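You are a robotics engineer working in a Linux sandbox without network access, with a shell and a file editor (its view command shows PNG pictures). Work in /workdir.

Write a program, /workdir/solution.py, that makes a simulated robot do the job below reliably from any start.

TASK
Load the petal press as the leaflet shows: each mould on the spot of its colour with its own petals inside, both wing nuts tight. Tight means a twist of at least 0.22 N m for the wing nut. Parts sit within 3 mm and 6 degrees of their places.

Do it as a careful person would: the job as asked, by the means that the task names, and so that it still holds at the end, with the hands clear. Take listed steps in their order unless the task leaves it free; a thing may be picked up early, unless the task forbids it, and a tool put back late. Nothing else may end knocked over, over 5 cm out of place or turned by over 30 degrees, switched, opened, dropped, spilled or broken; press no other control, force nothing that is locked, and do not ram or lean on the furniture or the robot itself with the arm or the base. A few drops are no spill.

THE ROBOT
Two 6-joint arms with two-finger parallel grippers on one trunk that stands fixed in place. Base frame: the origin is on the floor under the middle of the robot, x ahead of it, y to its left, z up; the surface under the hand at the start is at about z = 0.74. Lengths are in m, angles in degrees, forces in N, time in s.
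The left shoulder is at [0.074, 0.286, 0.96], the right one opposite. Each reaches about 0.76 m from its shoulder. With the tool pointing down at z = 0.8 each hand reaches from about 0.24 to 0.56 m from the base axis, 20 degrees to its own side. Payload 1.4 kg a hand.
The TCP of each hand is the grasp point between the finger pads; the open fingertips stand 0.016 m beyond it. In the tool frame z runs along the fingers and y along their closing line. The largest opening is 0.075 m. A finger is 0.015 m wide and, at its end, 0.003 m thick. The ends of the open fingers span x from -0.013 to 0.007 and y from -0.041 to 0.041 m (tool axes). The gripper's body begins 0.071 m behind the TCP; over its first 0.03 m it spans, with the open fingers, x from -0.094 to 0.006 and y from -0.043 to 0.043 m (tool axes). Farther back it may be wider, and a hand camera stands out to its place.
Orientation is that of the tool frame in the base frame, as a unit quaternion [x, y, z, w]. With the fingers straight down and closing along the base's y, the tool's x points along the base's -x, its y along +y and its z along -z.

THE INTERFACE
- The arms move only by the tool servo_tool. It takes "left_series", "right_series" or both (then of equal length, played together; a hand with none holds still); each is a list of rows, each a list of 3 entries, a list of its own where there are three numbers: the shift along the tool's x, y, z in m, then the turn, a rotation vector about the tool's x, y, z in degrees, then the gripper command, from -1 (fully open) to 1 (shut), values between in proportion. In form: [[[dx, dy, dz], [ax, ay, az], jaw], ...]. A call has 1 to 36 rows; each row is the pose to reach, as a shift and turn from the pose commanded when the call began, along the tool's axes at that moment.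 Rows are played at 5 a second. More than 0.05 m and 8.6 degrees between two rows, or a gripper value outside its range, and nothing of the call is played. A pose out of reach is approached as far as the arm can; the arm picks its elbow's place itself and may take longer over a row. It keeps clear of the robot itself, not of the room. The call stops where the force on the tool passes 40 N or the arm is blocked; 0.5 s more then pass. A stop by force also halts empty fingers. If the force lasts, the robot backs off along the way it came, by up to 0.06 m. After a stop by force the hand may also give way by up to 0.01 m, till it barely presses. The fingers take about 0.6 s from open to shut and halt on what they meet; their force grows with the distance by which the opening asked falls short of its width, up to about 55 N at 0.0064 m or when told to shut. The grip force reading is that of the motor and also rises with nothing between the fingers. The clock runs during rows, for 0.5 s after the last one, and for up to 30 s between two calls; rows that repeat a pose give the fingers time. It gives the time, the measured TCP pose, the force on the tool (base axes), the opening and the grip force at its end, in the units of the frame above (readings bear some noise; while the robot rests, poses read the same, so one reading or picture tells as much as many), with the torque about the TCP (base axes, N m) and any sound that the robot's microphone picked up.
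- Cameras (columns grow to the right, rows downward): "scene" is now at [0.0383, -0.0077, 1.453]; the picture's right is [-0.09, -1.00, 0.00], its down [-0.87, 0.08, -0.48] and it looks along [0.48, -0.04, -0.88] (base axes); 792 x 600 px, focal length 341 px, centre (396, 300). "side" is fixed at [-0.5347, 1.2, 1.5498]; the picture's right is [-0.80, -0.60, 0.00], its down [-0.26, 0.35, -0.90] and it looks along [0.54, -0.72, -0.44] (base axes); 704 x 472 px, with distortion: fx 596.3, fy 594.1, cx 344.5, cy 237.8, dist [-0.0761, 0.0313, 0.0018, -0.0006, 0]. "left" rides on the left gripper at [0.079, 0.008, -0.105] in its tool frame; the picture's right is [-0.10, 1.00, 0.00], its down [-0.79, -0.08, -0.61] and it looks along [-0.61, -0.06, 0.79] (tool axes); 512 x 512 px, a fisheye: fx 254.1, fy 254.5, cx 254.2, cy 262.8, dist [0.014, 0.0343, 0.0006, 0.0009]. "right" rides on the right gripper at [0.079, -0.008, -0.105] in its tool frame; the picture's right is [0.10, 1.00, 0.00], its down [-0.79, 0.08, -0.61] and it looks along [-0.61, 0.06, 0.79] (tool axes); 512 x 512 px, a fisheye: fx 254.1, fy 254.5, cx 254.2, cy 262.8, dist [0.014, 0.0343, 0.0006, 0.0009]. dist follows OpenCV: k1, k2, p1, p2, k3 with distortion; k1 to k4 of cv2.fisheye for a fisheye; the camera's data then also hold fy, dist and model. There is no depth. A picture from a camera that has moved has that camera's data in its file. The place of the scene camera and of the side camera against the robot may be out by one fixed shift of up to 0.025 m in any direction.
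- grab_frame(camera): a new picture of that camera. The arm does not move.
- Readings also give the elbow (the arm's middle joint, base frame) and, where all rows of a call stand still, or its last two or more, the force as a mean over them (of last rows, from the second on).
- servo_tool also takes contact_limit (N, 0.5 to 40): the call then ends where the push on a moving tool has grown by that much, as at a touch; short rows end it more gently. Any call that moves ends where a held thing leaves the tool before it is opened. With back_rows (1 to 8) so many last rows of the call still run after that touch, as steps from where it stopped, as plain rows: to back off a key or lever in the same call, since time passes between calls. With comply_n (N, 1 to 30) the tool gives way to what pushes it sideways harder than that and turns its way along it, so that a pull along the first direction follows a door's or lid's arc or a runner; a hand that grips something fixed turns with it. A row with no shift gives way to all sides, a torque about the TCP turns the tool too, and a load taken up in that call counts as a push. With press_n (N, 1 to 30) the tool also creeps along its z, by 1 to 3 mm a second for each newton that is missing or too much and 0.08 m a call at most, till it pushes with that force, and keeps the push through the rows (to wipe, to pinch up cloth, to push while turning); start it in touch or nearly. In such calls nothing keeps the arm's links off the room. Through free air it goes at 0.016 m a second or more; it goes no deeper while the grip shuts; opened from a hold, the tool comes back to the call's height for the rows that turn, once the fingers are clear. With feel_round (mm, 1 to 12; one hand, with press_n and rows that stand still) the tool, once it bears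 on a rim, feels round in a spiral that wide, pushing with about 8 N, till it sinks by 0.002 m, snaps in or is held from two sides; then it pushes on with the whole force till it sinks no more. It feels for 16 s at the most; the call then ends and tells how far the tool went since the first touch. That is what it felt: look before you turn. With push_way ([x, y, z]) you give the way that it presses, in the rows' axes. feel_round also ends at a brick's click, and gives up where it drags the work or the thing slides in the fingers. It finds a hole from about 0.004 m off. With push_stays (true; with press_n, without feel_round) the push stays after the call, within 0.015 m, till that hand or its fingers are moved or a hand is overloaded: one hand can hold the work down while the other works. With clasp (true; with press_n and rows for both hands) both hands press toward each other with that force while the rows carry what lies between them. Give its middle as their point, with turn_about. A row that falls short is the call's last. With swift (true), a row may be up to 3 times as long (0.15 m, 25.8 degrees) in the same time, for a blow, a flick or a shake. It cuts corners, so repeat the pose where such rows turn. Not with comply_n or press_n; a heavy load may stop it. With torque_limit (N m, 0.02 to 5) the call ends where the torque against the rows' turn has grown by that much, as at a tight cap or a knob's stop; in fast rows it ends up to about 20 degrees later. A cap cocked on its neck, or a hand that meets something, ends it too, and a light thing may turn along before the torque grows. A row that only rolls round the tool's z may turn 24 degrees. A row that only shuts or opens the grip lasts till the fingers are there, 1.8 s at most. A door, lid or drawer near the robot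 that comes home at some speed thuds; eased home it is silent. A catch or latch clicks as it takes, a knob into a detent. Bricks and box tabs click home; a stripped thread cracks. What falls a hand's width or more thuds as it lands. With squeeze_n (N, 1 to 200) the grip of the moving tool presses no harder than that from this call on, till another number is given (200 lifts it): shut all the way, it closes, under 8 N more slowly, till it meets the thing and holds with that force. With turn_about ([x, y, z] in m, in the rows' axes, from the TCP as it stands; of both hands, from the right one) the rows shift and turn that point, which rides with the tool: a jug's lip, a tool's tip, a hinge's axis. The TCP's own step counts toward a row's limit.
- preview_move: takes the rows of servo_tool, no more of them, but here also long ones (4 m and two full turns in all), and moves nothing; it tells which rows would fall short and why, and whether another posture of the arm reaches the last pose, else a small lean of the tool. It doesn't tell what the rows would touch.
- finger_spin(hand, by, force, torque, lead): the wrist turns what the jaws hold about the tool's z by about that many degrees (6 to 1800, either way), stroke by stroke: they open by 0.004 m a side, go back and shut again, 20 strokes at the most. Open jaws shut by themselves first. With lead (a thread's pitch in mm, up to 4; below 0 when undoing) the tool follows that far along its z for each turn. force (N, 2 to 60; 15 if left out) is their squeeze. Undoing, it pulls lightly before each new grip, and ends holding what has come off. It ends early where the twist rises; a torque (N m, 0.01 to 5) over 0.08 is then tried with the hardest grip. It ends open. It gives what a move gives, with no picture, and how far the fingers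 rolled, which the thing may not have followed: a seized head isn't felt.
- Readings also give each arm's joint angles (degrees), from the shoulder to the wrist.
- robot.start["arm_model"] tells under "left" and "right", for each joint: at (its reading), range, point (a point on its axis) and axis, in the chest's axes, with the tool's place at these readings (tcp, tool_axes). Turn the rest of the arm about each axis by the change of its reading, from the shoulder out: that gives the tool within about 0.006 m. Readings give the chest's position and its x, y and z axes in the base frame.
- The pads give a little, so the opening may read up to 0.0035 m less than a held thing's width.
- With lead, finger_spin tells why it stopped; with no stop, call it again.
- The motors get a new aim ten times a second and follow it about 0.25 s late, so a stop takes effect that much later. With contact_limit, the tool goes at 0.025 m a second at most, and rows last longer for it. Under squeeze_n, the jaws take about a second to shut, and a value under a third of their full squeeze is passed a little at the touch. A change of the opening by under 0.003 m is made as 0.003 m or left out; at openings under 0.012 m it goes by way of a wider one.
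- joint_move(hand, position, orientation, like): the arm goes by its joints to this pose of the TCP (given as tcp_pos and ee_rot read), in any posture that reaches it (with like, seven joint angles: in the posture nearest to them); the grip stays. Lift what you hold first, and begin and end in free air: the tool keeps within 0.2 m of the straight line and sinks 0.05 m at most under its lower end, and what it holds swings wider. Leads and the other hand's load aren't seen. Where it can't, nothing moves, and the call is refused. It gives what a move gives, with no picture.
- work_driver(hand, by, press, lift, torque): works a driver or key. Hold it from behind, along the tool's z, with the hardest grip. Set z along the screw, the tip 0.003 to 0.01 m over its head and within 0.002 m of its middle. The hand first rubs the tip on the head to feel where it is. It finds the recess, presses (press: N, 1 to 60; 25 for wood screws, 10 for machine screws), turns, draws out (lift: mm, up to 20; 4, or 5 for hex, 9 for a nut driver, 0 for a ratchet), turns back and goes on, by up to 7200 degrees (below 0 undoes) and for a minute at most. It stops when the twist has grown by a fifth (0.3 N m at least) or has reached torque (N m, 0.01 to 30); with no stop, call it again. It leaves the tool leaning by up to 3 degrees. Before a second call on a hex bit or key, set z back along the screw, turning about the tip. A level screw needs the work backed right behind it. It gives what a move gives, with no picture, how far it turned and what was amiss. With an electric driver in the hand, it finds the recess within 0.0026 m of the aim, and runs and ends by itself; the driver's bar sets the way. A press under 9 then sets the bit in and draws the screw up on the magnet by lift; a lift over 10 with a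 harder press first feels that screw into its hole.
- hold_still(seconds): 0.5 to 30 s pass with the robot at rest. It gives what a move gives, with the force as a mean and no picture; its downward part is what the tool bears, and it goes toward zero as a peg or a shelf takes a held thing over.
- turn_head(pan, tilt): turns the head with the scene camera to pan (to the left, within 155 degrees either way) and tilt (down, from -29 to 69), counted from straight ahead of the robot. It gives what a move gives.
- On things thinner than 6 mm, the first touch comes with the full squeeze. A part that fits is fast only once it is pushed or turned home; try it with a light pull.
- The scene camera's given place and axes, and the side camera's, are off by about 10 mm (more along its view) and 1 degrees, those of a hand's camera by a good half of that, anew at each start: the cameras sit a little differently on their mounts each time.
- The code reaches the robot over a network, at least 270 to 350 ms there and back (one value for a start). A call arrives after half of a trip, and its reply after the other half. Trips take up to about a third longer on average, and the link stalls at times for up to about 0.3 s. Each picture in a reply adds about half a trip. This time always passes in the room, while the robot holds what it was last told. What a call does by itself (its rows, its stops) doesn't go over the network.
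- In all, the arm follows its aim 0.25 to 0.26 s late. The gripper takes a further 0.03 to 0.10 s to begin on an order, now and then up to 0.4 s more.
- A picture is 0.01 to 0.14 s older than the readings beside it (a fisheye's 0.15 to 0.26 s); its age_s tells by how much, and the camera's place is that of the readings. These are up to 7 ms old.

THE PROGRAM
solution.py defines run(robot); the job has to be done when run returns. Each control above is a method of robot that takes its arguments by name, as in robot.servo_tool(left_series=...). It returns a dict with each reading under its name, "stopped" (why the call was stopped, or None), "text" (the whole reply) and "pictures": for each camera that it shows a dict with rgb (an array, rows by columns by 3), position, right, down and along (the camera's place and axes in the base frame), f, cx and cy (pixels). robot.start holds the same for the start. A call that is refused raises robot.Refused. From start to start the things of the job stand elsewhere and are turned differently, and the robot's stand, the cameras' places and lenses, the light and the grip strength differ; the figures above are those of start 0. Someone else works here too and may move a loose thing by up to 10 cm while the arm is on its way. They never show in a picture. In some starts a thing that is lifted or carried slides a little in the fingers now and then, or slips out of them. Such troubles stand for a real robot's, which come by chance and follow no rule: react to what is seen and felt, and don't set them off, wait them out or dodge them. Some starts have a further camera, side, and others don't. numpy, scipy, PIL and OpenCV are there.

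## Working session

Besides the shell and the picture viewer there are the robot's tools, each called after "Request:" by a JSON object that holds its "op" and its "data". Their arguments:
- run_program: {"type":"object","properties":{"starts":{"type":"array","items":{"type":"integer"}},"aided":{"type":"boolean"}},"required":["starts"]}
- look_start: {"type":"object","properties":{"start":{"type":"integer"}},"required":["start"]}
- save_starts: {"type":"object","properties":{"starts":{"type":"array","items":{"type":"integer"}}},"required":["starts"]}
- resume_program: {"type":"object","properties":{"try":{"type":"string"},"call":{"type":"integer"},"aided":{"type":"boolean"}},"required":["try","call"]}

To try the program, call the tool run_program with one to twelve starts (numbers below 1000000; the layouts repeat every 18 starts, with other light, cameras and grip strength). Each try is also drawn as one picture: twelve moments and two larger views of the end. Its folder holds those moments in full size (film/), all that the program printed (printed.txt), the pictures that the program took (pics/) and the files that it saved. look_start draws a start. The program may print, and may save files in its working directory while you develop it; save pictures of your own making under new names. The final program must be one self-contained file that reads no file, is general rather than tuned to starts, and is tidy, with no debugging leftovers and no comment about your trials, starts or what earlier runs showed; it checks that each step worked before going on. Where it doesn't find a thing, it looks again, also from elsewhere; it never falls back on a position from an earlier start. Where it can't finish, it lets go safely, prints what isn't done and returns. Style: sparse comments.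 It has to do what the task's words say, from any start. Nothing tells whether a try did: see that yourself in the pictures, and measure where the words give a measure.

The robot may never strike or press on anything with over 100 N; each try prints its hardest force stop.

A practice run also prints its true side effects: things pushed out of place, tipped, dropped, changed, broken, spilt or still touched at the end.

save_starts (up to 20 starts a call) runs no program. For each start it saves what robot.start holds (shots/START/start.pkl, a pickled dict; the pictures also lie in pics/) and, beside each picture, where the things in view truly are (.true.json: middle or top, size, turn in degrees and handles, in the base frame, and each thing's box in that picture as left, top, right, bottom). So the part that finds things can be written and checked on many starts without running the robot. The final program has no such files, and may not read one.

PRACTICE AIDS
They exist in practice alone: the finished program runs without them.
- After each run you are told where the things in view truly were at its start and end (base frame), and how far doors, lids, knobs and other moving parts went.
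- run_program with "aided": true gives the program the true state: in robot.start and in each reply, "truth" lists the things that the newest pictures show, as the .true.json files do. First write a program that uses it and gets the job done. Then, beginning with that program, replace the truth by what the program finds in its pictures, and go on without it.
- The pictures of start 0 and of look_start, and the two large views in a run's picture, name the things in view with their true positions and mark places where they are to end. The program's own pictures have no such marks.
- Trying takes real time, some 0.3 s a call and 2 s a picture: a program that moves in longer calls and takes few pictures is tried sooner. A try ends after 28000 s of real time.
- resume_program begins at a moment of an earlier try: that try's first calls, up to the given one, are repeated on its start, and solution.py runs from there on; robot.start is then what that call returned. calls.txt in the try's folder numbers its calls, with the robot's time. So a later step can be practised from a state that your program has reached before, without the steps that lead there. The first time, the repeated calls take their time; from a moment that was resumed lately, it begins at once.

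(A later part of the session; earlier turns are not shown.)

Request:
{"op": "run_program", "data": {"starts": [13008,120,138,156,174,192,210,228,110,113,116,122], "aided": true}}

```text
start 13008: the program ran to its end; ended at 1279 s after 460 calls; force stops 0; side effects: none; picture: runs/024_start13008/film.png
truly, at the start (base frame, m): petal press base middle [0.381, -0.108, 0.782], turned -94.0 degrees; white lower mould middle [0.405, 0.117, 0.753], turned -172.0 degrees; cosmos petal stack middle [0.407, -0.374, 0.759], turned -90.0 degrees; white mould lid middle [0.535, 0.149, 0.747], turned 16.0 degrees; blue lower mould middle [0.309, 0.235, 0.753], turned -34.0 degrees; rose petal stack middle [0.407, -0.478, 0.759], turned -90.0 degrees; blue mould lid middle [0.294, 0.322, 0.747], turned 143.0 degrees; teal lower mould middle [0.423, 0.247, 0.753], turned 10.0 degrees; poppy petal stack middle [0.408, -0.322, 0.759], turned -90.0 degrees; teal mould lid middle [0.326, 0.141, 0.747], turned 162.0 degrees; yellow lower mould middle [0.245, 0.116, 0.753], turned 98.0 degrees; lily petal stack middle [0.407, -0.426, 0.759], turned -90.0 degrees; yellow mould lid middle [0.53, 0.232, 0.747], turned -131.0 degrees; clamp bar middle [0.273, -0.109, 0.747], turned -90.0 degrees; stop sleeve middle [0.267, -0.535, 0.757], turned -5.0 degrees; thick washer middle [0.326, -0.351, 0.743], turned 127.0 degrees
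truly, at the end (base frame, m): petal press base middle [0.381, -0.108, 0.782], turned -94.0 degrees; white lower mould middle [0.386, -0.034, 0.769], turned -94.0 degrees; cosmos petal stack middle [0.385, -0.034, 0.771], turned -95.0 degrees; white mould lid middle [0.386, -0.034, 0.782], turned -95.0 degrees; blue lower mould middle [0.382, -0.083, 0.769], turned -94.0 degrees; rose petal stack middle [0.383, -0.083, 0.771], turned -94.0 degrees; blue mould lid middle [0.382, -0.083, 0.782], turned -94.0 degrees; teal lower mould middle [0.379, -0.133, 0.769], turned -95.0 degrees; poppy petal stack middle [0.381, -0.134, 0.771], turned -95.0 degrees; teal mould lid middle [0.38, -0.133, 0.782], turned -95.0 degrees; yellow lower mould middle [0.375, -0.183, 0.769], turned -94.0 degrees; lily petal stack middle [0.377, -0.183, 0.771], turned -94.0 degrees; yellow mould lid middle [0.375, -0.182, 0.782], turned -94.0 degrees; clamp bar middle [0.273, -0.109, 0.747], turned -90.0 degrees; stop sleeve middle [0.372, -0.233, 0.773], turned 140.0 degrees; thick washer middle [0.326, -0.351, 0.743], turned 127.0 degrees
old tracking
before (537.4 -379.4 -0.0 y-0.0 t0.0) 7.0 1159
refound True (564.3 -390.1 8.4 y-111.1 t91.9) 1167
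['sleeve 2 is not fitted', 'clamp bar is not fitted'] t 1278
real 1821 cpu 94 calls 460

start 120: the program ran to its end; ended at 1356 s after 502 calls; force stops 0; side effects: none; picture: runs/024_start120/film.png
truly, at the start (base frame, m): petal press base middle [0.381, -0.108, 0.782], turned -94.0 degrees; white lower mould middle [0.405, 0.117, 0.753], turned -172.0 degrees; cosmos petal stack middle [0.407, -0.374, 0.759], turned -90.0 degrees; white mould lid middle [0.535, 0.149, 0.747], turned 16.0 degrees; blue lower mould middle [0.309, 0.235, 0.753], turned -34.0 degrees; rose petal stack middle [0.407, -0.478, 0.759], turned -90.0 degrees; blue mould lid middle [0.294, 0.322, 0.747], turned 143.0 degrees; teal lower mould middle [0.423, 0.247, 0.753], turned 10.0 degrees; poppy petal stack middle [0.408, -0.322, 0.759], turned -90.0 degrees; teal mould lid middle [0.326, 0.141, 0.747], turned 162.0 degrees; yellow lower mould middle [0.245, 0.116, 0.753], turned 98.0 degrees; lily petal stack middle [0.407, -0.426, 0.759], turned -90.0 degrees; yellow mould lid middle [0.53, 0.232, 0.747], turned -131.0 degrees; clamp bar middle [0.273, -0.109, 0.747], turned -90.0 degrees; stop sleeve middle [0.267, -0.535, 0.757], turned -5.0 degrees; thick washer middle [0.326, -0.351, 0.743], turned 127.0 degrees
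truly, at the end (base frame, m): petal press base middle [0.381, -0.108, 0.782], turned -94.0 degrees; white lower mould middle [0.386, -0.035, 0.769], turned -94.0 degrees; cosmos petal stack middle [0.385, -0.034, 0.771], turned -95.0 degrees; white mould lid middle [0.385, -0.035, 0.782], turned -94.0 degrees; blue lower mould middle [0.382, -0.083, 0.769], turned -94.0 degrees; rose petal stack middle [0.383, -0.084, 0.771], turned -94.0 degrees; blue mould lid middle [0.383, -0.083, 0.782], turned -94.0 degrees; teal lower mould middle [0.379, -0.133, 0.769], turned -94.0 degrees; poppy petal stack middle [0.38, -0.134, 0.771], turned -94.0 degrees; teal mould lid middle [0.378, -0.133, 0.782], turned -94.0 degrees; yellow lower mould middle [0.376, -0.182, 0.769], turned -94.0 degrees; lily petal stack middle [0.376, -0.182, 0.771], turned -94.0 degrees; yellow mould lid middle [0.376, -0.182, 0.782], turned -94.0 degrees; clamp bar middle [0.273, -0.109, 0.747], turned -90.0 degrees; stop sleeve middle [0.372, -0.232, 0.773], turned 159.0 degrees; thick washer middle [0.326, -0.351, 0.743], turned 127.0 degrees
new tracking
before (547.4 -370.7 -0.0 y-0.0 t0.0) 7.8 1242
refound True (574.5 -380.7 8.1 y-109.0 t92.1) 1250
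['sleeve 2 is not fitted', 'clamp bar is not fitted'] t 1356
real 1999 cpu 96 calls 502

start 138: the program ran to its end; ended at 1395 s after 497 calls; force stops 0; side effects: none; picture: runs/024_start138/film.png
truly, at the start (base frame, m): petal press base middle [0.381, -0.108, 0.782], turned -94.0 degrees; white lower mould middle [0.405, 0.117, 0.753], turned -172.0 degrees; cosmos petal stack middle [0.407, -0.374, 0.759], turned -90.0 degrees; white mould lid middle [0.535, 0.149, 0.747], turned 16.0 degrees; blue lower mould middle [0.309, 0.235, 0.753], turned -34.0 degrees; rose petal stack middle [0.407, -0.478, 0.759], turned -90.0 degrees; blue mould lid middle [0.294, 0.322, 0.747], turned 143.0 degrees; teal lower mould middle [0.423, 0.247, 0.753], turned 10.0 degrees; poppy petal stack middle [0.408, -0.322, 0.759], turned -90.0 degrees; teal mould lid middle [0.326, 0.141, 0.747], turned 162.0 degrees; yellow lower mould middle [0.245, 0.116, 0.753], turned 98.0 degrees; lily petal stack middle [0.407, -0.426, 0.759], turned -90.0 degrees; yellow mould lid middle [0.53, 0.232, 0.747], turned -131.0 degrees; clamp bar middle [0.273, -0.109, 0.747], turned -90.0 degrees; stop sleeve middle [0.267, -0.535, 0.757], turned -5.0 degrees; thick washer middle [0.326, -0.351, 0.743], turned 127.0 degrees
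truly, at the end (base frame, m): petal press base middle [0.381, -0.108, 0.782], turned -94.0 degrees; white lower mould middle [0.387, -0.034, 0.769], turned -94.0 degrees; cosmos petal stack middle [0.386, -0.034, 0.771], turned -95.0 degrees; white mould lid middle [0.387, -0.034, 0.782], turned -94.0 degrees; blue lower mould middle [0.383, -0.083, 0.769], turned -94.0 degrees; rose petal stack middle [0.385, -0.084, 0.771], turned -96.0 degrees; blue mould lid middle [0.383, -0.083, 0.782], turned -94.0 degrees; teal lower mould middle [0.379, -0.133, 0.769], turned -94.0 degrees; poppy petal stack middle [0.38, -0.132, 0.771], turned -94.0 degrees; teal mould lid middle [0.379, -0.132, 0.782], turned -94.0 degrees; yellow lower mould middle [0.376, -0.183, 0.769], turned -94.0 degrees; lily petal stack middle [0.376, -0.183, 0.771], turned -94.0 degrees; yellow mould lid middle [0.376, -0.183, 0.782], turned -94.0 degrees; clamp bar middle [0.273, -0.109, 0.747], turned -90.0 degrees; stop sleeve middle [0.372, -0.233, 0.773], turned -158.0 degrees; thick washer middle [0.326, -0.351, 0.743], turned 127.0 degrees
old tracking
before (547.3 -376.1 0.0 y-0.0 t0.0) 7.0 1279
refound True (575.7 -385.5 8.1 y-108.9 t92.5) 1290
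sleeves done
['clamp bar is not fitted', 'washer 1 is not fitted'] t 1394
real 2085 cpu 105 calls 497

start 156: the program ran to its end; ended at 1389 s after 489 calls; force stops 0; side effects: none; picture: runs/024_start156/film.png
truly, at the start (base frame, m): petal press base middle [0.381, -0.108, 0.782], turned -94.0 degrees; white lower mould middle [0.405, 0.117, 0.753], turned -172.0 degrees; cosmos petal stack middle [0.407, -0.374, 0.759], turned -90.0 degrees; white mould lid middle [0.535, 0.149, 0.747], turned 16.0 degrees; blue lower mould middle [0.309, 0.235, 0.753], turned -34.0 degrees; rose petal stack middle [0.407, -0.478, 0.759], turned -90.0 degrees; blue mould lid middle [0.294, 0.322, 0.747], turned 143.0 degrees; teal lower mould middle [0.423, 0.247, 0.753], turned 10.0 degrees; poppy petal stack middle [0.408, -0.322, 0.759], turned -90.0 degrees; teal mould lid middle [0.326, 0.141, 0.747], turned 162.0 degrees; yellow lower mould middle [0.245, 0.116, 0.753], turned 98.0 degrees; lily petal stack middle [0.407, -0.426, 0.759], turned -90.0 degrees; yellow mould lid middle [0.53, 0.232, 0.747], turned -131.0 degrees; clamp bar middle [0.273, -0.109, 0.747], turned -90.0 degrees; stop sleeve middle [0.267, -0.535, 0.757], turned -5.0 degrees; thick washer middle [0.326, -0.351, 0.743], turned 127.0 degrees
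truly, at the end (base frame, m): petal press base middle [0.381, -0.108, 0.782], turned -94.0 degrees; white lower mould middle [0.386, -0.035, 0.769], turned -94.0 degrees; cosmos petal stack middle [0.385, -0.035, 0.771], turned -94.0 degrees; white mould lid middle [0.386, -0.035, 0.782], turned -94.0 degrees; blue lower mould middle [0.383, -0.084, 0.769], turned -94.0 degrees; rose petal stack middle [0.384, -0.085, 0.771], turned -94.0 degrees; blue mould lid middle [0.383, -0.085, 0.782], turned -94.0 degrees; teal lower mould middle [0.379, -0.133, 0.769], turned -94.0 degrees; poppy petal stack middle [0.38, -0.133, 0.771], turned -95.0 degrees; teal mould lid middle [0.378, -0.133, 0.782], turned -94.0 degrees; yellow lower mould middle [0.375, -0.182, 0.769], turned -94.0 degrees; lily petal stack middle [0.375, -0.182, 0.771], turned -94.0 degrees; yellow mould lid middle [0.375, -0.182, 0.782], turned -94.0 degrees; clamp bar middle [0.273, -0.109, 0.747], turned -90.0 degrees; stop sleeve middle [0.372, -0.232, 0.773], turned 141.0 degrees; thick washer middle [0.326, -0.351, 0.743], turned 127.0 degrees
new tracking
before (274.5 -542.4 0.0 y-0.1 t0.0) 1.8 1235
refound True (551.3 -377.5 8.4 y71.2 t91.1) 1244
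sleeves done
['clamp bar is not fitted', 'washer 1 is not fitted'] t 1388
real 2002 cpu 109 calls 489

start 174: the program ran to its end; ended at 1432 s after 543 calls; force stops 0; side effects: none; picture: runs/024_start174/film.png
truly, at the start (base frame, m): petal press base middle [0.381, -0.108, 0.782], turned -94.0 degrees; white lower mould middle [0.405, 0.117, 0.753], turned -172.0 degrees; cosmos petal stack middle [0.407, -0.374, 0.759], turned -90.0 degrees; white mould lid middle [0.535, 0.149, 0.747], turned 16.0 degrees; blue lower mould middle [0.309, 0.235, 0.753], turned -34.0 degrees; rose petal stack middle [0.407, -0.478, 0.759], turned -90.0 degrees; blue mould lid middle [0.294, 0.322, 0.747], turned 143.0 degrees; teal lower mould middle [0.423, 0.247, 0.753], turned 10.0 degrees; poppy petal stack middle [0.408, -0.322, 0.759], turned -90.0 degrees; teal mould lid middle [0.326, 0.141, 0.747], turned 162.0 degrees; yellow lower mould middle [0.245, 0.116, 0.753], turned 98.0 degrees; lily petal stack middle [0.407, -0.426, 0.759], turned -90.0 degrees; yellow mould lid middle [0.53, 0.232, 0.747], turned -131.0 degrees; clamp bar middle [0.273, -0.109, 0.747], turned -90.0 degrees; stop sleeve middle [0.267, -0.535, 0.757], turned -5.0 degrees; thick washer middle [0.326, -0.351, 0.743], turned 127.0 degrees
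truly, at the end (base frame, m): petal press base middle [0.381, -0.108, 0.782], turned -94.0 degrees; white lower mould middle [0.387, -0.034, 0.769], turned -95.0 degrees; cosmos petal stack middle [0.388, -0.035, 0.771], turned -95.0 degrees; white mould lid middle [0.386, -0.034, 0.782], turned -95.0 degrees; blue lower mould middle [0.382, -0.084, 0.769], turned -94.0 degrees; rose petal stack middle [0.384, -0.084, 0.771], turned -94.0 degrees; blue mould lid middle [0.382, -0.085, 0.782], turned -95.0 degrees; teal lower mould middle [0.38, -0.133, 0.769], turned -94.0 degrees; poppy petal stack middle [0.381, -0.133, 0.771], turned -94.0 degrees; teal mould lid middle [0.38, -0.133, 0.782], turned -95.0 degrees; yellow lower mould middle [0.376, -0.183, 0.769], turned -94.0 degrees; lily petal stack middle [0.376, -0.182, 0.771], turned -94.0 degrees; yellow mould lid middle [0.377, -0.183, 0.782], turned -94.0 degrees; clamp bar middle [0.273, -0.109, 0.747], turned -90.0 degrees; stop sleeve middle [0.372, -0.233, 0.773], turned 157.0 degrees; thick washer middle [0.326, -0.351, 0.743], turned 127.0 degrees
new tracking
before (575.2 -386.7 9.3 y-109.7 t96.1) inf 1322
sleeves done
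['clamp bar is not fitted', 'washer 1 is not fitted'] t 1432
real 2173 cpu 99 calls 543

start 192: the program ran to its end; ended at 1459 s after 528 calls; force stops 0; side effects: none; picture: runs/024_start192/film.png
truly, at the start (base frame, m): petal press base middle [0.381, -0.108, 0.782], turned -94.0 degrees; white lower mould middle [0.405, 0.117, 0.753], turned -172.0 degrees; cosmos petal stack middle [0.407, -0.374, 0.759], turned -90.0 degrees; white mould lid middle [0.535, 0.149, 0.747], turned 16.0 degrees; blue lower mould middle [0.309, 0.235, 0.753], turned -34.0 degrees; rose petal stack middle [0.407, -0.478, 0.759], turned -90.0 degrees; blue mould lid middle [0.294, 0.322, 0.747], turned 143.0 degrees; teal lower mould middle [0.423, 0.247, 0.753], turned 10.0 degrees; poppy petal stack middle [0.408, -0.322, 0.759], turned -90.0 degrees; teal mould lid middle [0.326, 0.141, 0.747], turned 162.0 degrees; yellow lower mould middle [0.245, 0.116, 0.753], turned 98.0 degrees; lily petal stack middle [0.407, -0.426, 0.759], turned -90.0 degrees; yellow mould lid middle [0.53, 0.232, 0.747], turned -131.0 degrees; clamp bar middle [0.273, -0.109, 0.747], turned -90.0 degrees; stop sleeve middle [0.267, -0.535, 0.757], turned -5.0 degrees; thick washer middle [0.326, -0.351, 0.743], turned 127.0 degrees
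truly, at the end (base frame, m): petal press base middle [0.381, -0.108, 0.782], turned -94.0 degrees; white lower mould middle [0.386, -0.034, 0.769], turned -94.0 degrees; cosmos petal stack middle [0.386, -0.035, 0.771], turned -94.0 degrees; white mould lid middle [0.386, -0.034, 0.782], turned -94.0 degrees; blue lower mould middle [0.382, -0.083, 0.769], turned -94.0 degrees; rose petal stack middle [0.383, -0.083, 0.771], turned -94.0 degrees; blue mould lid middle [0.383, -0.083, 0.782], turned -95.0 degrees; teal lower mould middle [0.379, -0.133, 0.769], turned -94.0 degrees; poppy petal stack middle [0.38, -0.134, 0.771], turned -94.0 degrees; teal mould lid middle [0.379, -0.133, 0.782], turned -94.0 degrees; yellow lower mould middle [0.376, -0.183, 0.769], turned -94.0 degrees; lily petal stack middle [0.375, -0.184, 0.771], turned -96.0 degrees; yellow mould lid middle [0.376, -0.184, 0.782], turned -94.0 degrees; clamp bar middle [0.273, -0.109, 0.747], turned -90.0 degrees; stop sleeve middle [0.372, -0.233, 0.773], turned 157.0 degrees; thick washer middle [0.326, -0.351, 0.743], turned 127.0 degrees
new tracking
before (547.0 -377.1 -0.0 y0.0 t0.0) 7.8 1342
refound True (574.9 -387.9 8.4 y-111.1 t91.8) 1350
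['sleeve 2 is not fitted', 'clamp bar is not fitted'] t 1458
real 2062 cpu 102 calls 528

start 210: the program ran to its end; ended at 1505 s after 549 calls; force stops 0; side effects: none; picture: runs/024_start210/film.png
truly, at the start (base frame, m): petal press base middle [0.381, -0.108, 0.782], turned -94.0 degrees; white lower mould middle [0.405, 0.117, 0.753], turned -172.0 degrees; cosmos petal stack middle [0.407, -0.374, 0.759], turned -90.0 degrees; white mould lid middle [0.535, 0.149, 0.747], turned 16.0 degrees; blue lower mould middle [0.309, 0.235, 0.753], turned -34.0 degrees; rose petal stack middle [0.407, -0.478, 0.759], turned -90.0 degrees; blue mould lid middle [0.294, 0.322, 0.747], turned 143.0 degrees; teal lower mould middle [0.423, 0.247, 0.753], turned 10.0 degrees; poppy petal stack middle [0.408, -0.322, 0.759], turned -90.0 degrees; teal mould lid middle [0.326, 0.141, 0.747], turned 162.0 degrees; yellow lower mould middle [0.245, 0.116, 0.753], turned 98.0 degrees; lily petal stack middle [0.407, -0.426, 0.759], turned -90.0 degrees; yellow mould lid middle [0.53, 0.232, 0.747], turned -131.0 degrees; clamp bar middle [0.273, -0.109, 0.747], turned -90.0 degrees; stop sleeve middle [0.267, -0.535, 0.757], turned -5.0 degrees; thick washer middle [0.326, -0.351, 0.743], turned 127.0 degrees
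truly, at the end (base frame, m): petal press base middle [0.381, -0.108, 0.782], turned -94.0 degrees; white lower mould middle [0.387, -0.034, 0.769], turned -94.0 degrees; cosmos petal stack middle [0.386, -0.034, 0.771], turned -94.0 degrees; white mould lid middle [0.387, -0.034, 0.782], turned -95.0 degrees; blue lower mould middle [0.383, -0.084, 0.769], turned -95.0 degrees; rose petal stack middle [0.384, -0.084, 0.771], turned -95.0 degrees; blue mould lid middle [0.383, -0.083, 0.782], turned -95.0 degrees; teal lower mould middle [0.38, -0.133, 0.769], turned -95.0 degrees; poppy petal stack middle [0.381, -0.134, 0.771], turned -96.0 degrees; teal mould lid middle [0.38, -0.133, 0.782], turned -95.0 degrees; yellow lower mould middle [0.376, -0.182, 0.769], turned -94.0 degrees; lily petal stack middle [0.378, -0.182, 0.771], turned -94.0 degrees; yellow mould lid middle [0.377, -0.182, 0.782], turned -95.0 degrees; clamp bar middle [0.273, -0.109, 0.747], turned -90.0 degrees; stop sleeve middle [0.372, -0.232, 0.773], turned 157.0 degrees; thick washer middle [0.326, -0.351, 0.743], turned 127.0 degrees
new tracking
before (548.0 -375.9 -0.0 y-0.0 t0.0) 7.8 1408
refound True (546.9 -375.6 0.0 y0.0 t0.0) 1416
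sleeves done
['clamp bar is not fitted', 'washer 1 is not fitted'] t 1505
real 2154 cpu 102 calls 549

start 228: the program ran to its end; ended at 1241 s after 449 calls; force stops 0; side effects: none; picture: runs/024_start228/film.png
truly, at the start (base frame, m): petal press base middle [0.381, -0.108, 0.782], turned -94.0 degrees; white lower mould middle [0.405, 0.117, 0.753], turned -172.0 degrees; cosmos petal stack middle [0.407, -0.374, 0.759], turned -90.0 degrees; white mould lid middle [0.535, 0.149, 0.747], turned 16.0 degrees; blue lower mould middle [0.309, 0.235, 0.753], turned -34.0 degrees; rose petal stack middle [0.407, -0.478, 0.759], turned -90.0 degrees; blue mould lid middle [0.294, 0.322, 0.747], turned 143.0 degrees; teal lower mould middle [0.423, 0.247, 0.753], turned 10.0 degrees; poppy petal stack middle [0.408, -0.322, 0.759], turned -90.0 degrees; teal mould lid middle [0.326, 0.141, 0.747], turned 162.0 degrees; yellow lower mould middle [0.245, 0.116, 0.753], turned 98.0 degrees; lily petal stack middle [0.407, -0.426, 0.759], turned -90.0 degrees; yellow mould lid middle [0.53, 0.232, 0.747], turned -131.0 degrees; clamp bar middle [0.273, -0.109, 0.747], turned -90.0 degrees; stop sleeve middle [0.267, -0.535, 0.757], turned -5.0 degrees; thick washer middle [0.326, -0.351, 0.743], turned 127.0 degrees
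truly, at the end (base frame, m): petal press base middle [0.381, -0.108, 0.782], turned -94.0 degrees; white lower mould middle [0.386, -0.035, 0.769], turned -94.0 degrees; cosmos petal stack middle [0.386, -0.035, 0.771], turned -95.0 degrees; white mould lid middle [0.385, -0.035, 0.782], turned -94.0 degrees; blue lower mould middle [0.383, -0.084, 0.769], turned -94.0 degrees; rose petal stack middle [0.384, -0.083, 0.771], turned -94.0 degrees; blue mould lid middle [0.383, -0.084, 0.782], turned -94.0 degrees; teal lower mould middle [0.38, -0.134, 0.769], turned -94.0 degrees; poppy petal stack middle [0.382, -0.134, 0.771], turned -94.0 degrees; teal mould lid middle [0.38, -0.134, 0.782], turned -94.0 degrees; yellow lower mould middle [0.376, -0.182, 0.769], turned -94.0 degrees; lily petal stack middle [0.378, -0.183, 0.771], turned -94.0 degrees; yellow mould lid middle [0.377, -0.182, 0.782], turned -94.0 degrees; clamp bar middle [0.273, -0.109, 0.747], turned -90.0 degrees; stop sleeve middle [0.371, -0.232, 0.773], turned 141.0 degrees; thick washer middle [0.326, -0.351, 0.743], turned 127.0 degrees
old tracking
before (536.6 -381.0 -0.1 y-27.5 t2.5) 9.7 1152
refound True (533.0 -380.9 0.0 y0.0 t0.0) 1160
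sleeves done
['clamp bar is not fitted', 'washer 1 is not fitted'] t 1240
real 1809 cpu 95 calls 449

start 110: the program ran to its end; ended at 1690 s after 628 calls; force stops 0; side effects: none; picture: runs/024_start110/film.png
truly, at the start (base frame, m): petal press base middle [0.561, -0.074, 0.782], turned -92.0 degrees; white lower mould middle [0.524, 0.377, 0.753], turned 151.0 degrees; cosmos petal stack middle [0.525, -0.351, 0.759], turned -75.0 degrees; white mould lid middle [0.418, 0.161, 0.747], turned -28.0 degrees; blue lower mould middle [0.565, 0.127, 0.753], turned -100.0 degrees; rose petal stack middle [0.554, -0.451, 0.759], turned -75.0 degrees; blue mould lid middle [0.408, 0.389, 0.747], turned -107.0 degrees; teal lower mould middle [0.667, 0.235, 0.753], turned 55.0 degrees; poppy petal stack middle [0.513, -0.301, 0.759], turned -75.0 degrees; teal mould lid middle [0.655, 0.367, 0.747], turned -28.0 degrees; yellow lower mould middle [0.565, 0.235, 0.753], turned -144.0 degrees; lily petal stack middle [0.539, -0.402, 0.759], turned -75.0 degrees; yellow mould lid middle [0.467, 0.243, 0.747], turned -69.0 degrees; clamp bar middle [0.465, -0.031, 0.747], turned -98.0 degrees; stop sleeve middle [0.389, -0.098, 0.757], turned 127.0 degrees; thick washer middle [0.481, -0.219, 0.743], turned -59.0 degrees
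truly, at the end (base frame, m): petal press base middle [0.561, -0.074, 0.782], turned -92.0 degrees; white lower mould middle [0.564, 0.0, 0.769], turned -92.0 degrees; cosmos petal stack middle [0.563, 0.0, 0.771], turned -94.0 degrees; white mould lid middle [0.564, 0.0, 0.782], turned -92.0 degrees; blue lower mould middle [0.561, -0.049, 0.769], turned -92.0 degrees; rose petal stack middle [0.562, -0.049, 0.771], turned -91.0 degrees; blue mould lid middle [0.561, -0.049, 0.782], turned -92.0 degrees; teal lower mould middle [0.56, -0.098, 0.769], turned -92.0 degrees; poppy petal stack middle [0.561, -0.099, 0.771], turned -92.0 degrees; teal mould lid middle [0.561, -0.098, 0.782], turned -92.0 degrees; yellow lower mould middle [0.559, -0.147, 0.769], turned -92.0 degrees; lily petal stack middle [0.558, -0.148, 0.771], turned -93.0 degrees; yellow mould lid middle [0.559, -0.147, 0.782], turned -91.0 degrees; clamp bar middle [0.465, -0.031, 0.747], turned -98.0 degrees; stop sleeve middle [0.564, 0.05, 0.773], turned 137.0 degrees; thick washer middle [0.481, -0.219, 0.743], turned -59.0 degrees
new tracking
before (386.6 -95.6 -0.1 y-0.1 t0.0) 4.0 1594
refound True (386.9 -95.2 0.0 y0.0 t0.0) 1603
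sleeves done
['clamp bar is not fitted', 'washer 1 is not fitted'] t 1689
real 2348 cpu 119 calls 628

start 113: the program ran to its end; ended at 1701 s after 631 calls; force stops 0; side effects: none; picture: runs/024_start113/film.png
truly, at the start (base frame, m): petal press base middle [0.522, -0.111, 0.782], turned -89.0 degrees; white lower mould middle [0.593, 0.345, 0.753], turned -50.0 degrees; cosmos petal stack middle [0.544, -0.394, 0.759], turned -95.0 degrees; white mould lid middle [0.42, 0.062, 0.747], turned -78.0 degrees; blue lower mould middle [0.573, 0.193, 0.753], turned -179.0 degrees; rose petal stack middle [0.537, -0.498, 0.759], turned -95.0 degrees; blue mould lid middle [0.392, 0.239, 0.747], turned -67.0 degrees; teal lower mould middle [0.48, 0.28, 0.753], turned -115.0 degrees; poppy petal stack middle [0.55, -0.342, 0.759], turned -95.0 degrees; teal mould lid middle [0.417, 0.153, 0.747], turned 37.0 degrees; yellow lower mould middle [0.664, 0.195, 0.753], turned 137.0 degrees; lily petal stack middle [0.541, -0.446, 0.759], turned -95.0 degrees; yellow mould lid middle [0.554, 0.096, 0.747], turned 86.0 degrees; clamp bar middle [0.431, -0.145, 0.747], turned -89.0 degrees; stop sleeve middle [0.379, -0.097, 0.757], turned -51.0 degrees; thick washer middle [0.394, -0.332, 0.743], turned -6.0 degrees
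truly, at the end (base frame, m): petal press base middle [0.522, -0.111, 0.782], turned -89.0 degrees; white lower mould middle [0.521, -0.036, 0.769], turned -90.0 degrees; cosmos petal stack middle [0.521, -0.037, 0.771], turned -90.0 degrees; white mould lid middle [0.521, -0.036, 0.782], turned -90.0 degrees; blue lower mould middle [0.521, -0.087, 0.769], turned -90.0 degrees; rose petal stack middle [0.522, -0.086, 0.771], turned -90.0 degrees; blue mould lid middle [0.522, -0.086, 0.782], turned -90.0 degrees; teal lower mould middle [0.522, -0.135, 0.769], turned -90.0 degrees; poppy petal stack middle [0.523, -0.136, 0.771], turned -90.0 degrees; teal mould lid middle [0.522, -0.135, 0.782], turned -90.0 degrees; yellow lower mould middle [0.523, -0.186, 0.769], turned -89.0 degrees; lily petal stack middle [0.524, -0.186, 0.771], turned -89.0 degrees; yellow mould lid middle [0.523, -0.186, 0.782], turned -89.0 degrees; clamp bar middle [0.431, -0.145, 0.747], turned -89.0 degrees; stop sleeve middle [0.523, -0.235, 0.773], turned -97.0 degrees; thick washer middle [0.394, -0.332, 0.743], turned -6.0 degrees
new tracking
before (428.5 -458.5 0.0 y-104.4 t0.0) 3.2 1613
refound True (428.9 -458.0 0.0 y0.0 t0.0) 1627
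sleeves done
['clamp bar is not fitted', 'washer 1 is not fitted'] t 1700
real 2388 cpu 96 calls 631

start 116: the program ran to its end; ended at 1628 s after 579 calls; force stops 0; side effects: none; picture: runs/024_start116/film.png
truly, at the start (base frame, m): petal press base middle [0.414, -0.002, 0.782], turned -89.0 degrees; white lower mould middle [0.306, 0.244, 0.753], turned 177.0 degrees; cosmos petal stack middle [0.396, -0.289, 0.759], turned -91.0 degrees; white mould lid middle [0.312, 0.138, 0.747], turned 98.0 degrees; blue lower mould middle [0.387, 0.227, 0.753], turned 149.0 degrees; rose petal stack middle [0.396, -0.393, 0.759], turned -91.0 degrees; blue mould lid middle [0.24, 0.404, 0.747], turned 92.0 degrees; teal lower mould middle [0.535, 0.334, 0.753], turned -46.0 degrees; poppy petal stack middle [0.398, -0.237, 0.759], turned -91.0 degrees; teal mould lid middle [0.234, 0.177, 0.747], turned 34.0 degrees; yellow lower mould middle [0.497, 0.232, 0.753], turned 48.0 degrees; lily petal stack middle [0.396, -0.341, 0.759], turned -91.0 degrees; yellow mould lid middle [0.403, 0.365, 0.747], turned 153.0 degrees; clamp bar middle [0.274, -0.059, 0.747], turned -91.0 degrees; stop sleeve middle [0.55, -0.4, 0.757], turned 26.0 degrees; thick washer middle [0.319, -0.267, 0.743], turned -4.0 degrees
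truly, at the end (base frame, m): petal press base middle [0.414, -0.002, 0.782], turned -89.0 degrees; white lower mould middle [0.413, 0.072, 0.769], turned -89.0 degrees; cosmos petal stack middle [0.413, 0.073, 0.771], turned -89.0 degrees; white mould lid middle [0.413, 0.072, 0.782], turned -89.0 degrees; blue lower mould middle [0.413, 0.022, 0.769], turned -89.0 degrees; rose petal stack middle [0.414, 0.023, 0.771], turned -87.0 degrees; blue mould lid middle [0.414, 0.023, 0.782], turned -89.0 degrees; teal lower mould middle [0.413, -0.027, 0.769], turned -89.0 degrees; poppy petal stack middle [0.416, -0.028, 0.771], turned -89.0 degrees; teal mould lid middle [0.414, -0.027, 0.782], turned -89.0 degrees; yellow lower mould middle [0.414, -0.077, 0.769], turned -89.0 degrees; lily petal stack middle [0.414, -0.076, 0.771], turned -88.0 degrees; yellow mould lid middle [0.414, -0.077, 0.782], turned -89.0 degrees; clamp bar middle [0.274, -0.059, 0.747], turned -91.0 degrees; stop sleeve middle [0.412, 0.122, 0.773], turned -20.0 degrees; thick washer middle [0.319, -0.267, 0.743], turned -4.0 degrees
new tracking
before (553.6 -403.6 0.0 y-0.0 t0.0) 5.7 1424
refound True (580.7 -405.9 8.1 y-93.4 t88.4) 1442
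sleeves done
['clamp bar is not fitted', 'washer 1 is not fitted'] t 1627
real 2392 cpu 169 calls 579

start 122: the program ran to its end; ended at 1547 s after 569 calls; force stops 0; side effects: none; picture: runs/024_start122/film.png
truly, at the start (base frame, m): petal press base middle [0.507, -0.006, 0.782], turned -89.0 degrees; white lower mould middle [0.344, 0.453, 0.753], turned -21.0 degrees; cosmos petal stack middle [0.497, -0.285, 0.759], turned -99.0 degrees; white mould lid middle [0.337, 0.249, 0.747], turned 89.0 degrees; blue lower mould middle [0.419, 0.184, 0.753], turned 93.0 degrees; rose petal stack middle [0.483, -0.388, 0.759], turned -99.0 degrees; blue mould lid middle [0.477, 0.403, 0.747], turned -155.0 degrees; teal lower mould middle [0.609, 0.317, 0.753], turned -102.0 degrees; poppy petal stack middle [0.507, -0.234, 0.759], turned -99.0 degrees; teal mould lid middle [0.619, 0.404, 0.747], turned -159.0 degrees; yellow lower mould middle [0.475, 0.303, 0.753], turned 48.0 degrees; lily petal stack middle [0.49, -0.337, 0.759], turned -99.0 degrees; yellow mould lid middle [0.363, 0.358, 0.747], turned -173.0 degrees; clamp bar middle [0.409, -0.044, 0.747], turned 91.0 degrees; stop sleeve middle [0.659, -0.434, 0.757], turned 127.0 degrees; thick washer middle [0.349, -0.132, 0.743], turned 74.0 degrees
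truly, at the end (base frame, m): petal press base middle [0.507, -0.006, 0.782], turned -89.0 degrees; white lower mould middle [0.505, 0.068, 0.769], turned -89.0 degrees; cosmos petal stack middle [0.505, 0.068, 0.771], turned -90.0 degrees; white mould lid middle [0.506, 0.068, 0.782], turned -89.0 degrees; blue lower mould middle [0.507, 0.019, 0.769], turned -88.0 degrees; rose petal stack middle [0.509, 0.019, 0.771], turned -88.0 degrees; blue mould lid middle [0.507, 0.019, 0.782], turned -88.0 degrees; teal lower mould middle [0.507, -0.03, 0.769], turned -88.0 degrees; poppy petal stack middle [0.508, -0.03, 0.771], turned -90.0 degrees; teal mould lid middle [0.507, -0.03, 0.782], turned -88.0 degrees; yellow lower mould middle [0.508, -0.079, 0.769], turned -88.0 degrees; lily petal stack middle [0.508, -0.08, 0.771], turned -89.0 degrees; yellow mould lid middle [0.509, -0.079, 0.782], turned -88.0 degrees; clamp bar middle [0.409, -0.044, 0.747], turned 91.0 degrees; stop sleeve middle [0.504, 0.118, 0.773], turned 50.0 degrees; thick washer middle [0.349, -0.132, 0.743], turned 74.0 degrees
new tracking
before (665.0 -441.7 0.0 y-0.5 t0.0) 9.4 1272
refound True (684.3 -459.6 9.0 y-132.0 t91.4) 1299
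sleeves done
['clamp bar is not fitted', 'washer 1 is not fitted'] t 1546
real 2200 cpu 101 calls 569
```

```bash
cd /workdir; cp final_023.py solution.py; for s in 174 13008 120 156 116 122; do echo == $s; grep -h "seek.*sleeve\|PRINT\|PLAN sleeve" runs/024_start$s/notes.txt | head -24; done
```

```text
== 174
4 t6 seek sleeve 1 0.96 (264.6 -521.2 0.0 y0.0 t0.0)
4 t6 seek sleeve 2 0.61 (264.6 -521.2 0.0 y0.0 t0.0)
7 t17 seek sleeve 2 0.39 (199.9 -166.6 0.0 y0.0 t0.0)
7 t17 seek fallen sleeve 2 0.42 (308.1 88.8 -2.1 y170.3 t9.6)
9 t25 seek sleeve 2 0.79 (545.7 -375.4 0.0 y0.0 t0.0)
9 t25 seek fallen sleeve 2 0.93 (577.7 -387.7 9.9 y-112.1 t96.4)
478 t1254 PLAN sleeve 1 right 0 17.5 1.7 True (265.8 -541.5 0.0 y-105.1 t0.0) (370.3 -236.1 16.2 y55.9 t0.3)
506 t1330 seek sleeve 2 0.77 (546.3 -376.8 0.0 y0.0 t0.0)
506 t1330 seek fallen sleeve 2 0.93 (574.7 -387.4 8.3 y-111.9 t91.0)
506 t1330 PRINT found no way to fit sleeve 2
511 t1346 seek sleeve 2 0.77 (547.4 -375.7 0.0 y0.0 t0.0)
511 t1346 seek fallen sleeve 2 0.94 (547.7 -376.6 1.6 y-155.5 t3.7)
511 t1346 PRINT found no way to fit sleeve 2
514 t1354 PLAN sleeve 2 right -42 17.5 9.7 True (547.4 -375.7 0.0 y-120.0 t0.0) (388.3 12.0 15.3 y146.0 t0.3)
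== 13008
4 t6 seek sleeve 1 0.97 (247.9 -533.6 0.0 y0.0 t0.0)
4 t6 seek sleeve 2 0.49 (225.8 471.0 0.0 y0.0 t0.0)
7 t18 seek sleeve 2 0.46 (190.8 -325.8 0.0 y0.0 t0.0)
7 t18 seek fallen sleeve 2 0.35 (321.9 96.8 -0.2 y-123.8 t2.4)
9 t26 seek sleeve 2 0.77 (540.8 -379.6 0.0 y0.0 t0.0)
9 t26 seek fallen sleeve 2 0.91 (542.5 -379.3 1.7 y-163.6 t4.5)
400 t1099 PLAN sleeve 1 right 0 17.5 1.7 True (256.1 -542.1 0.0 y-89.2 t0.0) (361.9 -237.7 16.2 y55.7 t0.2)
425 t1167 seek sleeve 2 0.75 (537.5 -378.6 0.0 y0.0 t0.0)
425 t1167 seek fallen sleeve 2 0.93 (564.3 -390.1 8.4 y-111.1 t91.9)
425 t1167 PRINT test
430 t1184 seek sleeve 2 0.74 (536.2 -380.9 0.0 y0.0 t0.0)
430 t1184 seek fallen sleeve 2 0.93 (565.9 -390.0 7.8 y-110.1 t92.0)
430 t1184 PRINT found no way to fit sleeve 2
435 t1200 seek sleeve 2 0.75 (535.3 -379.8 0.0 y0.0 t0.0)
435 t1200 seek fallen sleeve 2 0.95 (537.4 -379.6 1.6 y135.8 t3.1)
435 t1200 PRINT found no way to fit sleeve 2
438 t1208 seek sleeve 2 0.49 (217.5 459.9 0.0 y0.0 t0.0)
438 t1208 seek fallen sleeve 2 0.54 (342.0 -108.3 21.2 y3.4 t2.8)
440 t1217 seek sleeve 2 0.72 (535.1 -380.2 0.0 y0.0 t0.0)
440 t1217 seek fallen sleeve 2 0.93 (564.5 -389.5 8.3 y-110.6 t91.5)
442 t1221 seek sleeve 2 0.76 (535.9 -378.7 0.0 y0.0 t0.0)
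442 t1221 seek fallen sleeve 2 0.93 (564.8 -389.6 8.4 y-110.0 t92.3)
442 t1221 PRINT found no way to fit sleeve 2
447 t1238 seek sleeve 2 0.72 (537.6 -377.5 0.0 y0.0 t0.0)
== 120
4 t6 seek sleeve 1 0.95 (272.5 -505.6 0.0 y0.0 t0.0)
4 t6 seek sleeve 2 0.52 (218.1 449.9 0.0 y0.0 t0.0)
7 t17 seek sleeve 2 0.84 (548.3 -370.0 0.0 y0.0 t0.0)
7 t17 seek fallen sleeve 2 0.29 (405.2 -476.5 -0.4 y20.8 t2.2)
438 t1162 PLAN sleeve 1 right 0 17.5 1.7 True (266.8 -536.8 0.0 y-105.4 t0.0) (369.6 -230.9 16.2 y56.6 t0.3)
469 t1250 seek sleeve 2 0.79 (545.1 -369.7 0.0 y0.0 t0.0)
469 t1250 seek fallen sleeve 2 0.93 (574.5 -380.7 8.1 y-109.0 t92.1)
469 t1250 PRINT test
474 t1266 seek sleeve 2 0.81 (545.2 -370.9 0.0 y0.0 t0.0)
474 t1266 seek fallen sleeve 2 0.93 (574.5 -380.8 8.2 y-109.8 t92.1)
474 t1266 PRINT found no way to fit sleeve 2
479 t1282 seek sleeve 2 0.79 (545.1 -370.9 0.0 y0.0 t0.0)
479 t1282 seek fallen sleeve 2 0.93 (574.9 -381.3 7.9 y-110.2 t92.4)
479 t1282 PRINT found no way to fit sleeve 2
484 t1299 seek sleeve 2 0.8 (545.2 -369.8 0.0 y0.0 t0.0)
484 t1299 seek fallen sleeve 2 0.93 (575.2 -380.7 8.1 y-109.0 t91.9)
484 t1299 PRINT found no way to fit sleeve 2
489 t1315 seek sleeve 2 0.78 (545.1 -369.8 0.0 y0.0 t0.0)
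489 t1315 seek fallen sleeve 2 0.93 (574.2 -380.7 8.8 y-109.7 t92.0)
489 t1315 PRINT found no way to fit sleeve 2
494 t1332 seek sleeve 2 0.79 (544.0 -370.9 0.0 y0.0 t0.0)
494 t1332 seek fallen sleeve 2 0.93 (574.2 -380.5 8.1 y-109.0 t91.9)
494 t1332 PRINT found no way to fit sleeve 2
499 t1348 seek sleeve 2 0.78 (544.1 -370.9 0.0 y0.0 t0.0)
== 156
4 t6 seek sleeve 1 0.97 (287.8 -556.0 0.0 y0.0 t0.0)
4 t6 seek sleeve 2 0.65 (287.8 -556.0 0.0 y0.0 t0.0)
91 t270 PRINT white lower mould is not as it was
411 t1155 PLAN sleeve 1 right 0 17.5 3.0 True (274.3 -543.2 0.0 y-90.2 t0.0) (379.0 -237.7 16.2 y56.0 t0.3)
442 t1244 seek sleeve 2 0.74 (553.0 -378.6 0.0 y0.0 t0.0)
442 t1244 seek fallen sleeve 2 0.9 (551.3 -377.5 8.4 y71.2 t91.1)
442 t1244 PRINT test
447 t1260 seek sleeve 2 0.73 (553.2 -378.9 0.0 y0.0 t0.0)
447 t1260 seek fallen sleeve 2 0.93 (583.5 -389.0 8.1 y-110.1 t91.7)
447 t1260 PRINT found no way to fit sleeve 2
452 t1277 seek sleeve 2 0.76 (553.2 -377.8 0.0 y0.0 t0.0)
452 t1277 seek fallen sleeve 2 0.93 (583.1 -388.7 8.4 y-109.9 t92.4)
452 t1277 PRINT found no way to fit sleeve 2
457 t1294 seek sleeve 2 0.73 (552.1 -377.8 0.0 y0.0 t0.0)
457 t1294 seek fallen sleeve 2 0.93 (582.0 -388.5 8.8 y-110.5 t92.0)
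457 t1294 PRINT found no way to fit sleeve 2
462 t1310 seek sleeve 2 0.75 (552.1 -378.9 0.0 y0.0 t0.0)
462 t1310 seek fallen sleeve 2 0.9 (554.3 -378.2 1.7 y-144.5 t3.3)
462 t1310 PRINT found no way to fit sleeve 2
465 t1318 PLAN sleeve 2 right -42 17.5 7.8 True (552.7 -378.2 0.0 y-120.0 t0.0) (396.8 10.4 15.3 y145.9 t0.3)
== 116
4 t6 seek sleeve 1 0.94 (256.1 -427.6 0.0 y0.0 t0.0)
4 t6 seek sleeve 2 0.89 (555.6 -403.3 0.0 y0.0 t0.0)
170 t457 PRINT purple petal stack is not seated
329 t899 seek sleeve 2 0.68 (563.4 -407.9 0.0 y0.0 t0.0)
329 t899 seek fallen sleeve 2 0.86 (539.1 -397.8 6.3 y-156.7 t8.9)
486 t1330 PLAN sleeve 2 right -42 17.5 6.5 True (539.1 -397.8 6.3 y-126.7 t8.9) (414.2 120.7 15.6 y166.0 t0.1)
492 t1360 seek sleeve 2 0.71 (553.0 -404.2 0.0 y0.0 t0.0)
492 t1360 seek fallen sleeve 2 0.52 (395.6 -162.2 15.2 y-158.7 t89.2)
492 t1360 PRINT sleeve 2 is not as it was
494 t1363 PLAN sleeve 1 right 0 17.5 1.7 True (246.0 -425.7 0.0 y-75.6 t0.0) (418.3 -127.7 16.0 y121.0 t0.1)
519 t1435 seek sleeve 2 0.37 (543.1 -260.3 0.0 y0.0 t0.0)
519 t1435 seek fallen sleeve 2 0.04 (469.4 -323.5 8.9 y149.0 t90.0)
521 t1442 seek sleeve 2 0.68 (552.9 -403.6 0.0 y0.0 t0.0)
521 t1442 seek fallen sleeve 2 0.92 (580.7 -405.9 8.1 y-93.4 t88.4)
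521 t1442 PRINT test
524 t1449 PLAN sleeve 2 right 39 17.5 12.4 False (580.5 -405.7 8.0 y-93.3 t88.2) (500.0 -382.4 1.2 y180.0 t8.0)
531 t1478 seek sleeve 2 0.47 (530.4 -403.7 0.0 y0.0 t0.0)
531 t1478 seek fallen sleeve 2 0.84 (547.2 -404.5 -0.4 y-1.7 t9.2)
531 t1478 PRINT sleeve 2 is not as it was
533 t1482 PLAN sleeve 2 right 39 17.5 8.8 False (549.7 -404.7 0.9 y-1.7 t10.7) (540.0 -440.0 0.0 y30.0 t0.0)
552 t1554 PLAN sleeve 2 right -28 17.5 5.5 True (542.3 -439.1 0.0 y-120.0 t0.0) (414.2 120.4 15.6 y166.0 t0.1)
== 122
4 t5 seek sleeve 1 0.94 (585.8 -247.9 0.0 y0.0 t0.0)
4 t5 seek sleeve 2 0.92 (647.9 -419.1 0.0 y0.0 t0.0)
429 t1190 PLAN sleeve 1 right -28 17.5 4.0 True (597.9 -265.6 -0.0 y-105.1 t0.0) (515.2 -133.5 15.8 y-89.0 t0.1)
468 t1286 seek sleeve 2 0.37 (298.2 -246.4 0.0 y0.0 t0.0)
468 t1286 seek fallen sleeve 2 0.47 (297.6 -214.4 8.5 y-0.4 t90.5)
470 t1293 seek sleeve 2 0.45 (304.3 -330.8 0.0 y0.0 t0.0)
470 t1293 seek fallen sleeve 2 0.05 (581.4 -190.8 8.9 y12.7 t90.0)
472 t1299 seek sleeve 2 0.79 (661.3 -439.6 0.0 y0.0 t0.0)
472 t1299 seek fallen sleeve 2 0.93 (684.3 -459.6 9.0 y-132.0 t91.4)
472 t1299 PRINT test
475 t1308 PLAN sleeve 2 right 48 17.5 11.3 False (684.9 -458.1 8.7 y-131.7 t91.6) (560.0 -440.0 0.0 y150.0 t0.0)
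496 t1365 seek sleeve 2 0.5 (571.2 -439.9 0.0 y0.0 t0.0)
496 t1365 seek fallen sleeve 2 0.93 (575.3 -431.8 8.3 y-48.2 t89.3)
496 t1365 PLAN sleeve 2 right -36 17.5 7.3 False (575.3 -431.8 8.3 y-48.2 t89.3) (560.0 -420.0 0.0 y90.0 t0.0)
518 t1418 PLAN sleeve 2 right 0 17.5 5.9 False (562.5 -420.6 0.0 y-119.9 t0.0) (340.0 0.0 0.0 y-30.0 t0.0)
541 t1472 PLAN sleeve 2 left 0 17.5 1.8 True (340.8 0.2 0.0 y29.9 t0.0) (511.6 114.4 15.7 y-119.0 t0.2)
```

```bash
cd /workdir; grep -l cases_sleeve *.py; grep -H "seek fallen sleeve" runs/0{1,2}*/notes.txt | awk '$7>0.6' | grep -v "^runs/024" | sed 's/notes.txt//' | head -70
```

```text
runs/018_start0/:27 t91 seek fallen sleeve 1 0.95 (296.5 -406.4 -0.9 y-40.3 t1.1)
runs/018_start0/:44 t138 seek fallen sleeve 1 0.92 (363.7 -344.0 7.7 y99.2 t84.3)
runs/018_start0/:165 t474 seek fallen sleeve 1 0.92 (390.2 -283.9 5.0 y20.9 t0.2)
runs/018_start1/:138 t408 seek fallen sleeve 1 0.96 (536.2 -412.6 8.1 y-149.4 t91.6)
runs/018_start1/:180 t526 seek fallen sleeve 1 0.88 (461.2 -331.4 2.8 y-1.0 t0.5)
runs/018_start10/:37 t124 seek fallen sleeve 1 0.93 (536.2 -472.5 6.3 y61.7 t88.4)
runs/018_start11/:180 t489 seek fallen sleeve 2 0.97 (530.3 -446.0 -0.4 y-165.4 t0.6)
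runs/018_start2/:139 t363 seek fallen sleeve 1 0.88 (501.8 -212.5 7.1 y29.1 t91.0)
runs/018_start3/:325 t971 seek fallen sleeve 1 0.74 (356.7 -632.7 0.0 y0.0 t0.0)
runs/018_start4/:50 t150 seek fallen sleeve 1 0.89 (308.4 -398.5 0.6 y-96.6 t1.4)
runs/018_start5/:79 t249 seek fallen sleeve 2 0.68 (733.8 -363.0 8.2 y-174.2 t89.1)
runs/018_start5/:296 t892 seek fallen sleeve 2 0.73 (519.6 -164.7 27.7 y15.3 t89.9)
runs/018_start7/:153 t438 seek fallen sleeve 2 0.94 (406.1 -399.2 6.3 y155.0 t3.7)
runs/018_start7/:270 t832 seek fallen sleeve 1 0.61 (258.5 466.3 0.0 y0.0 t0.0)
runs/018_start8/:220 t966 seek fallen sleeve 1 0.9 (342.8 -341.9 7.9 y94.6 t78.8)
```

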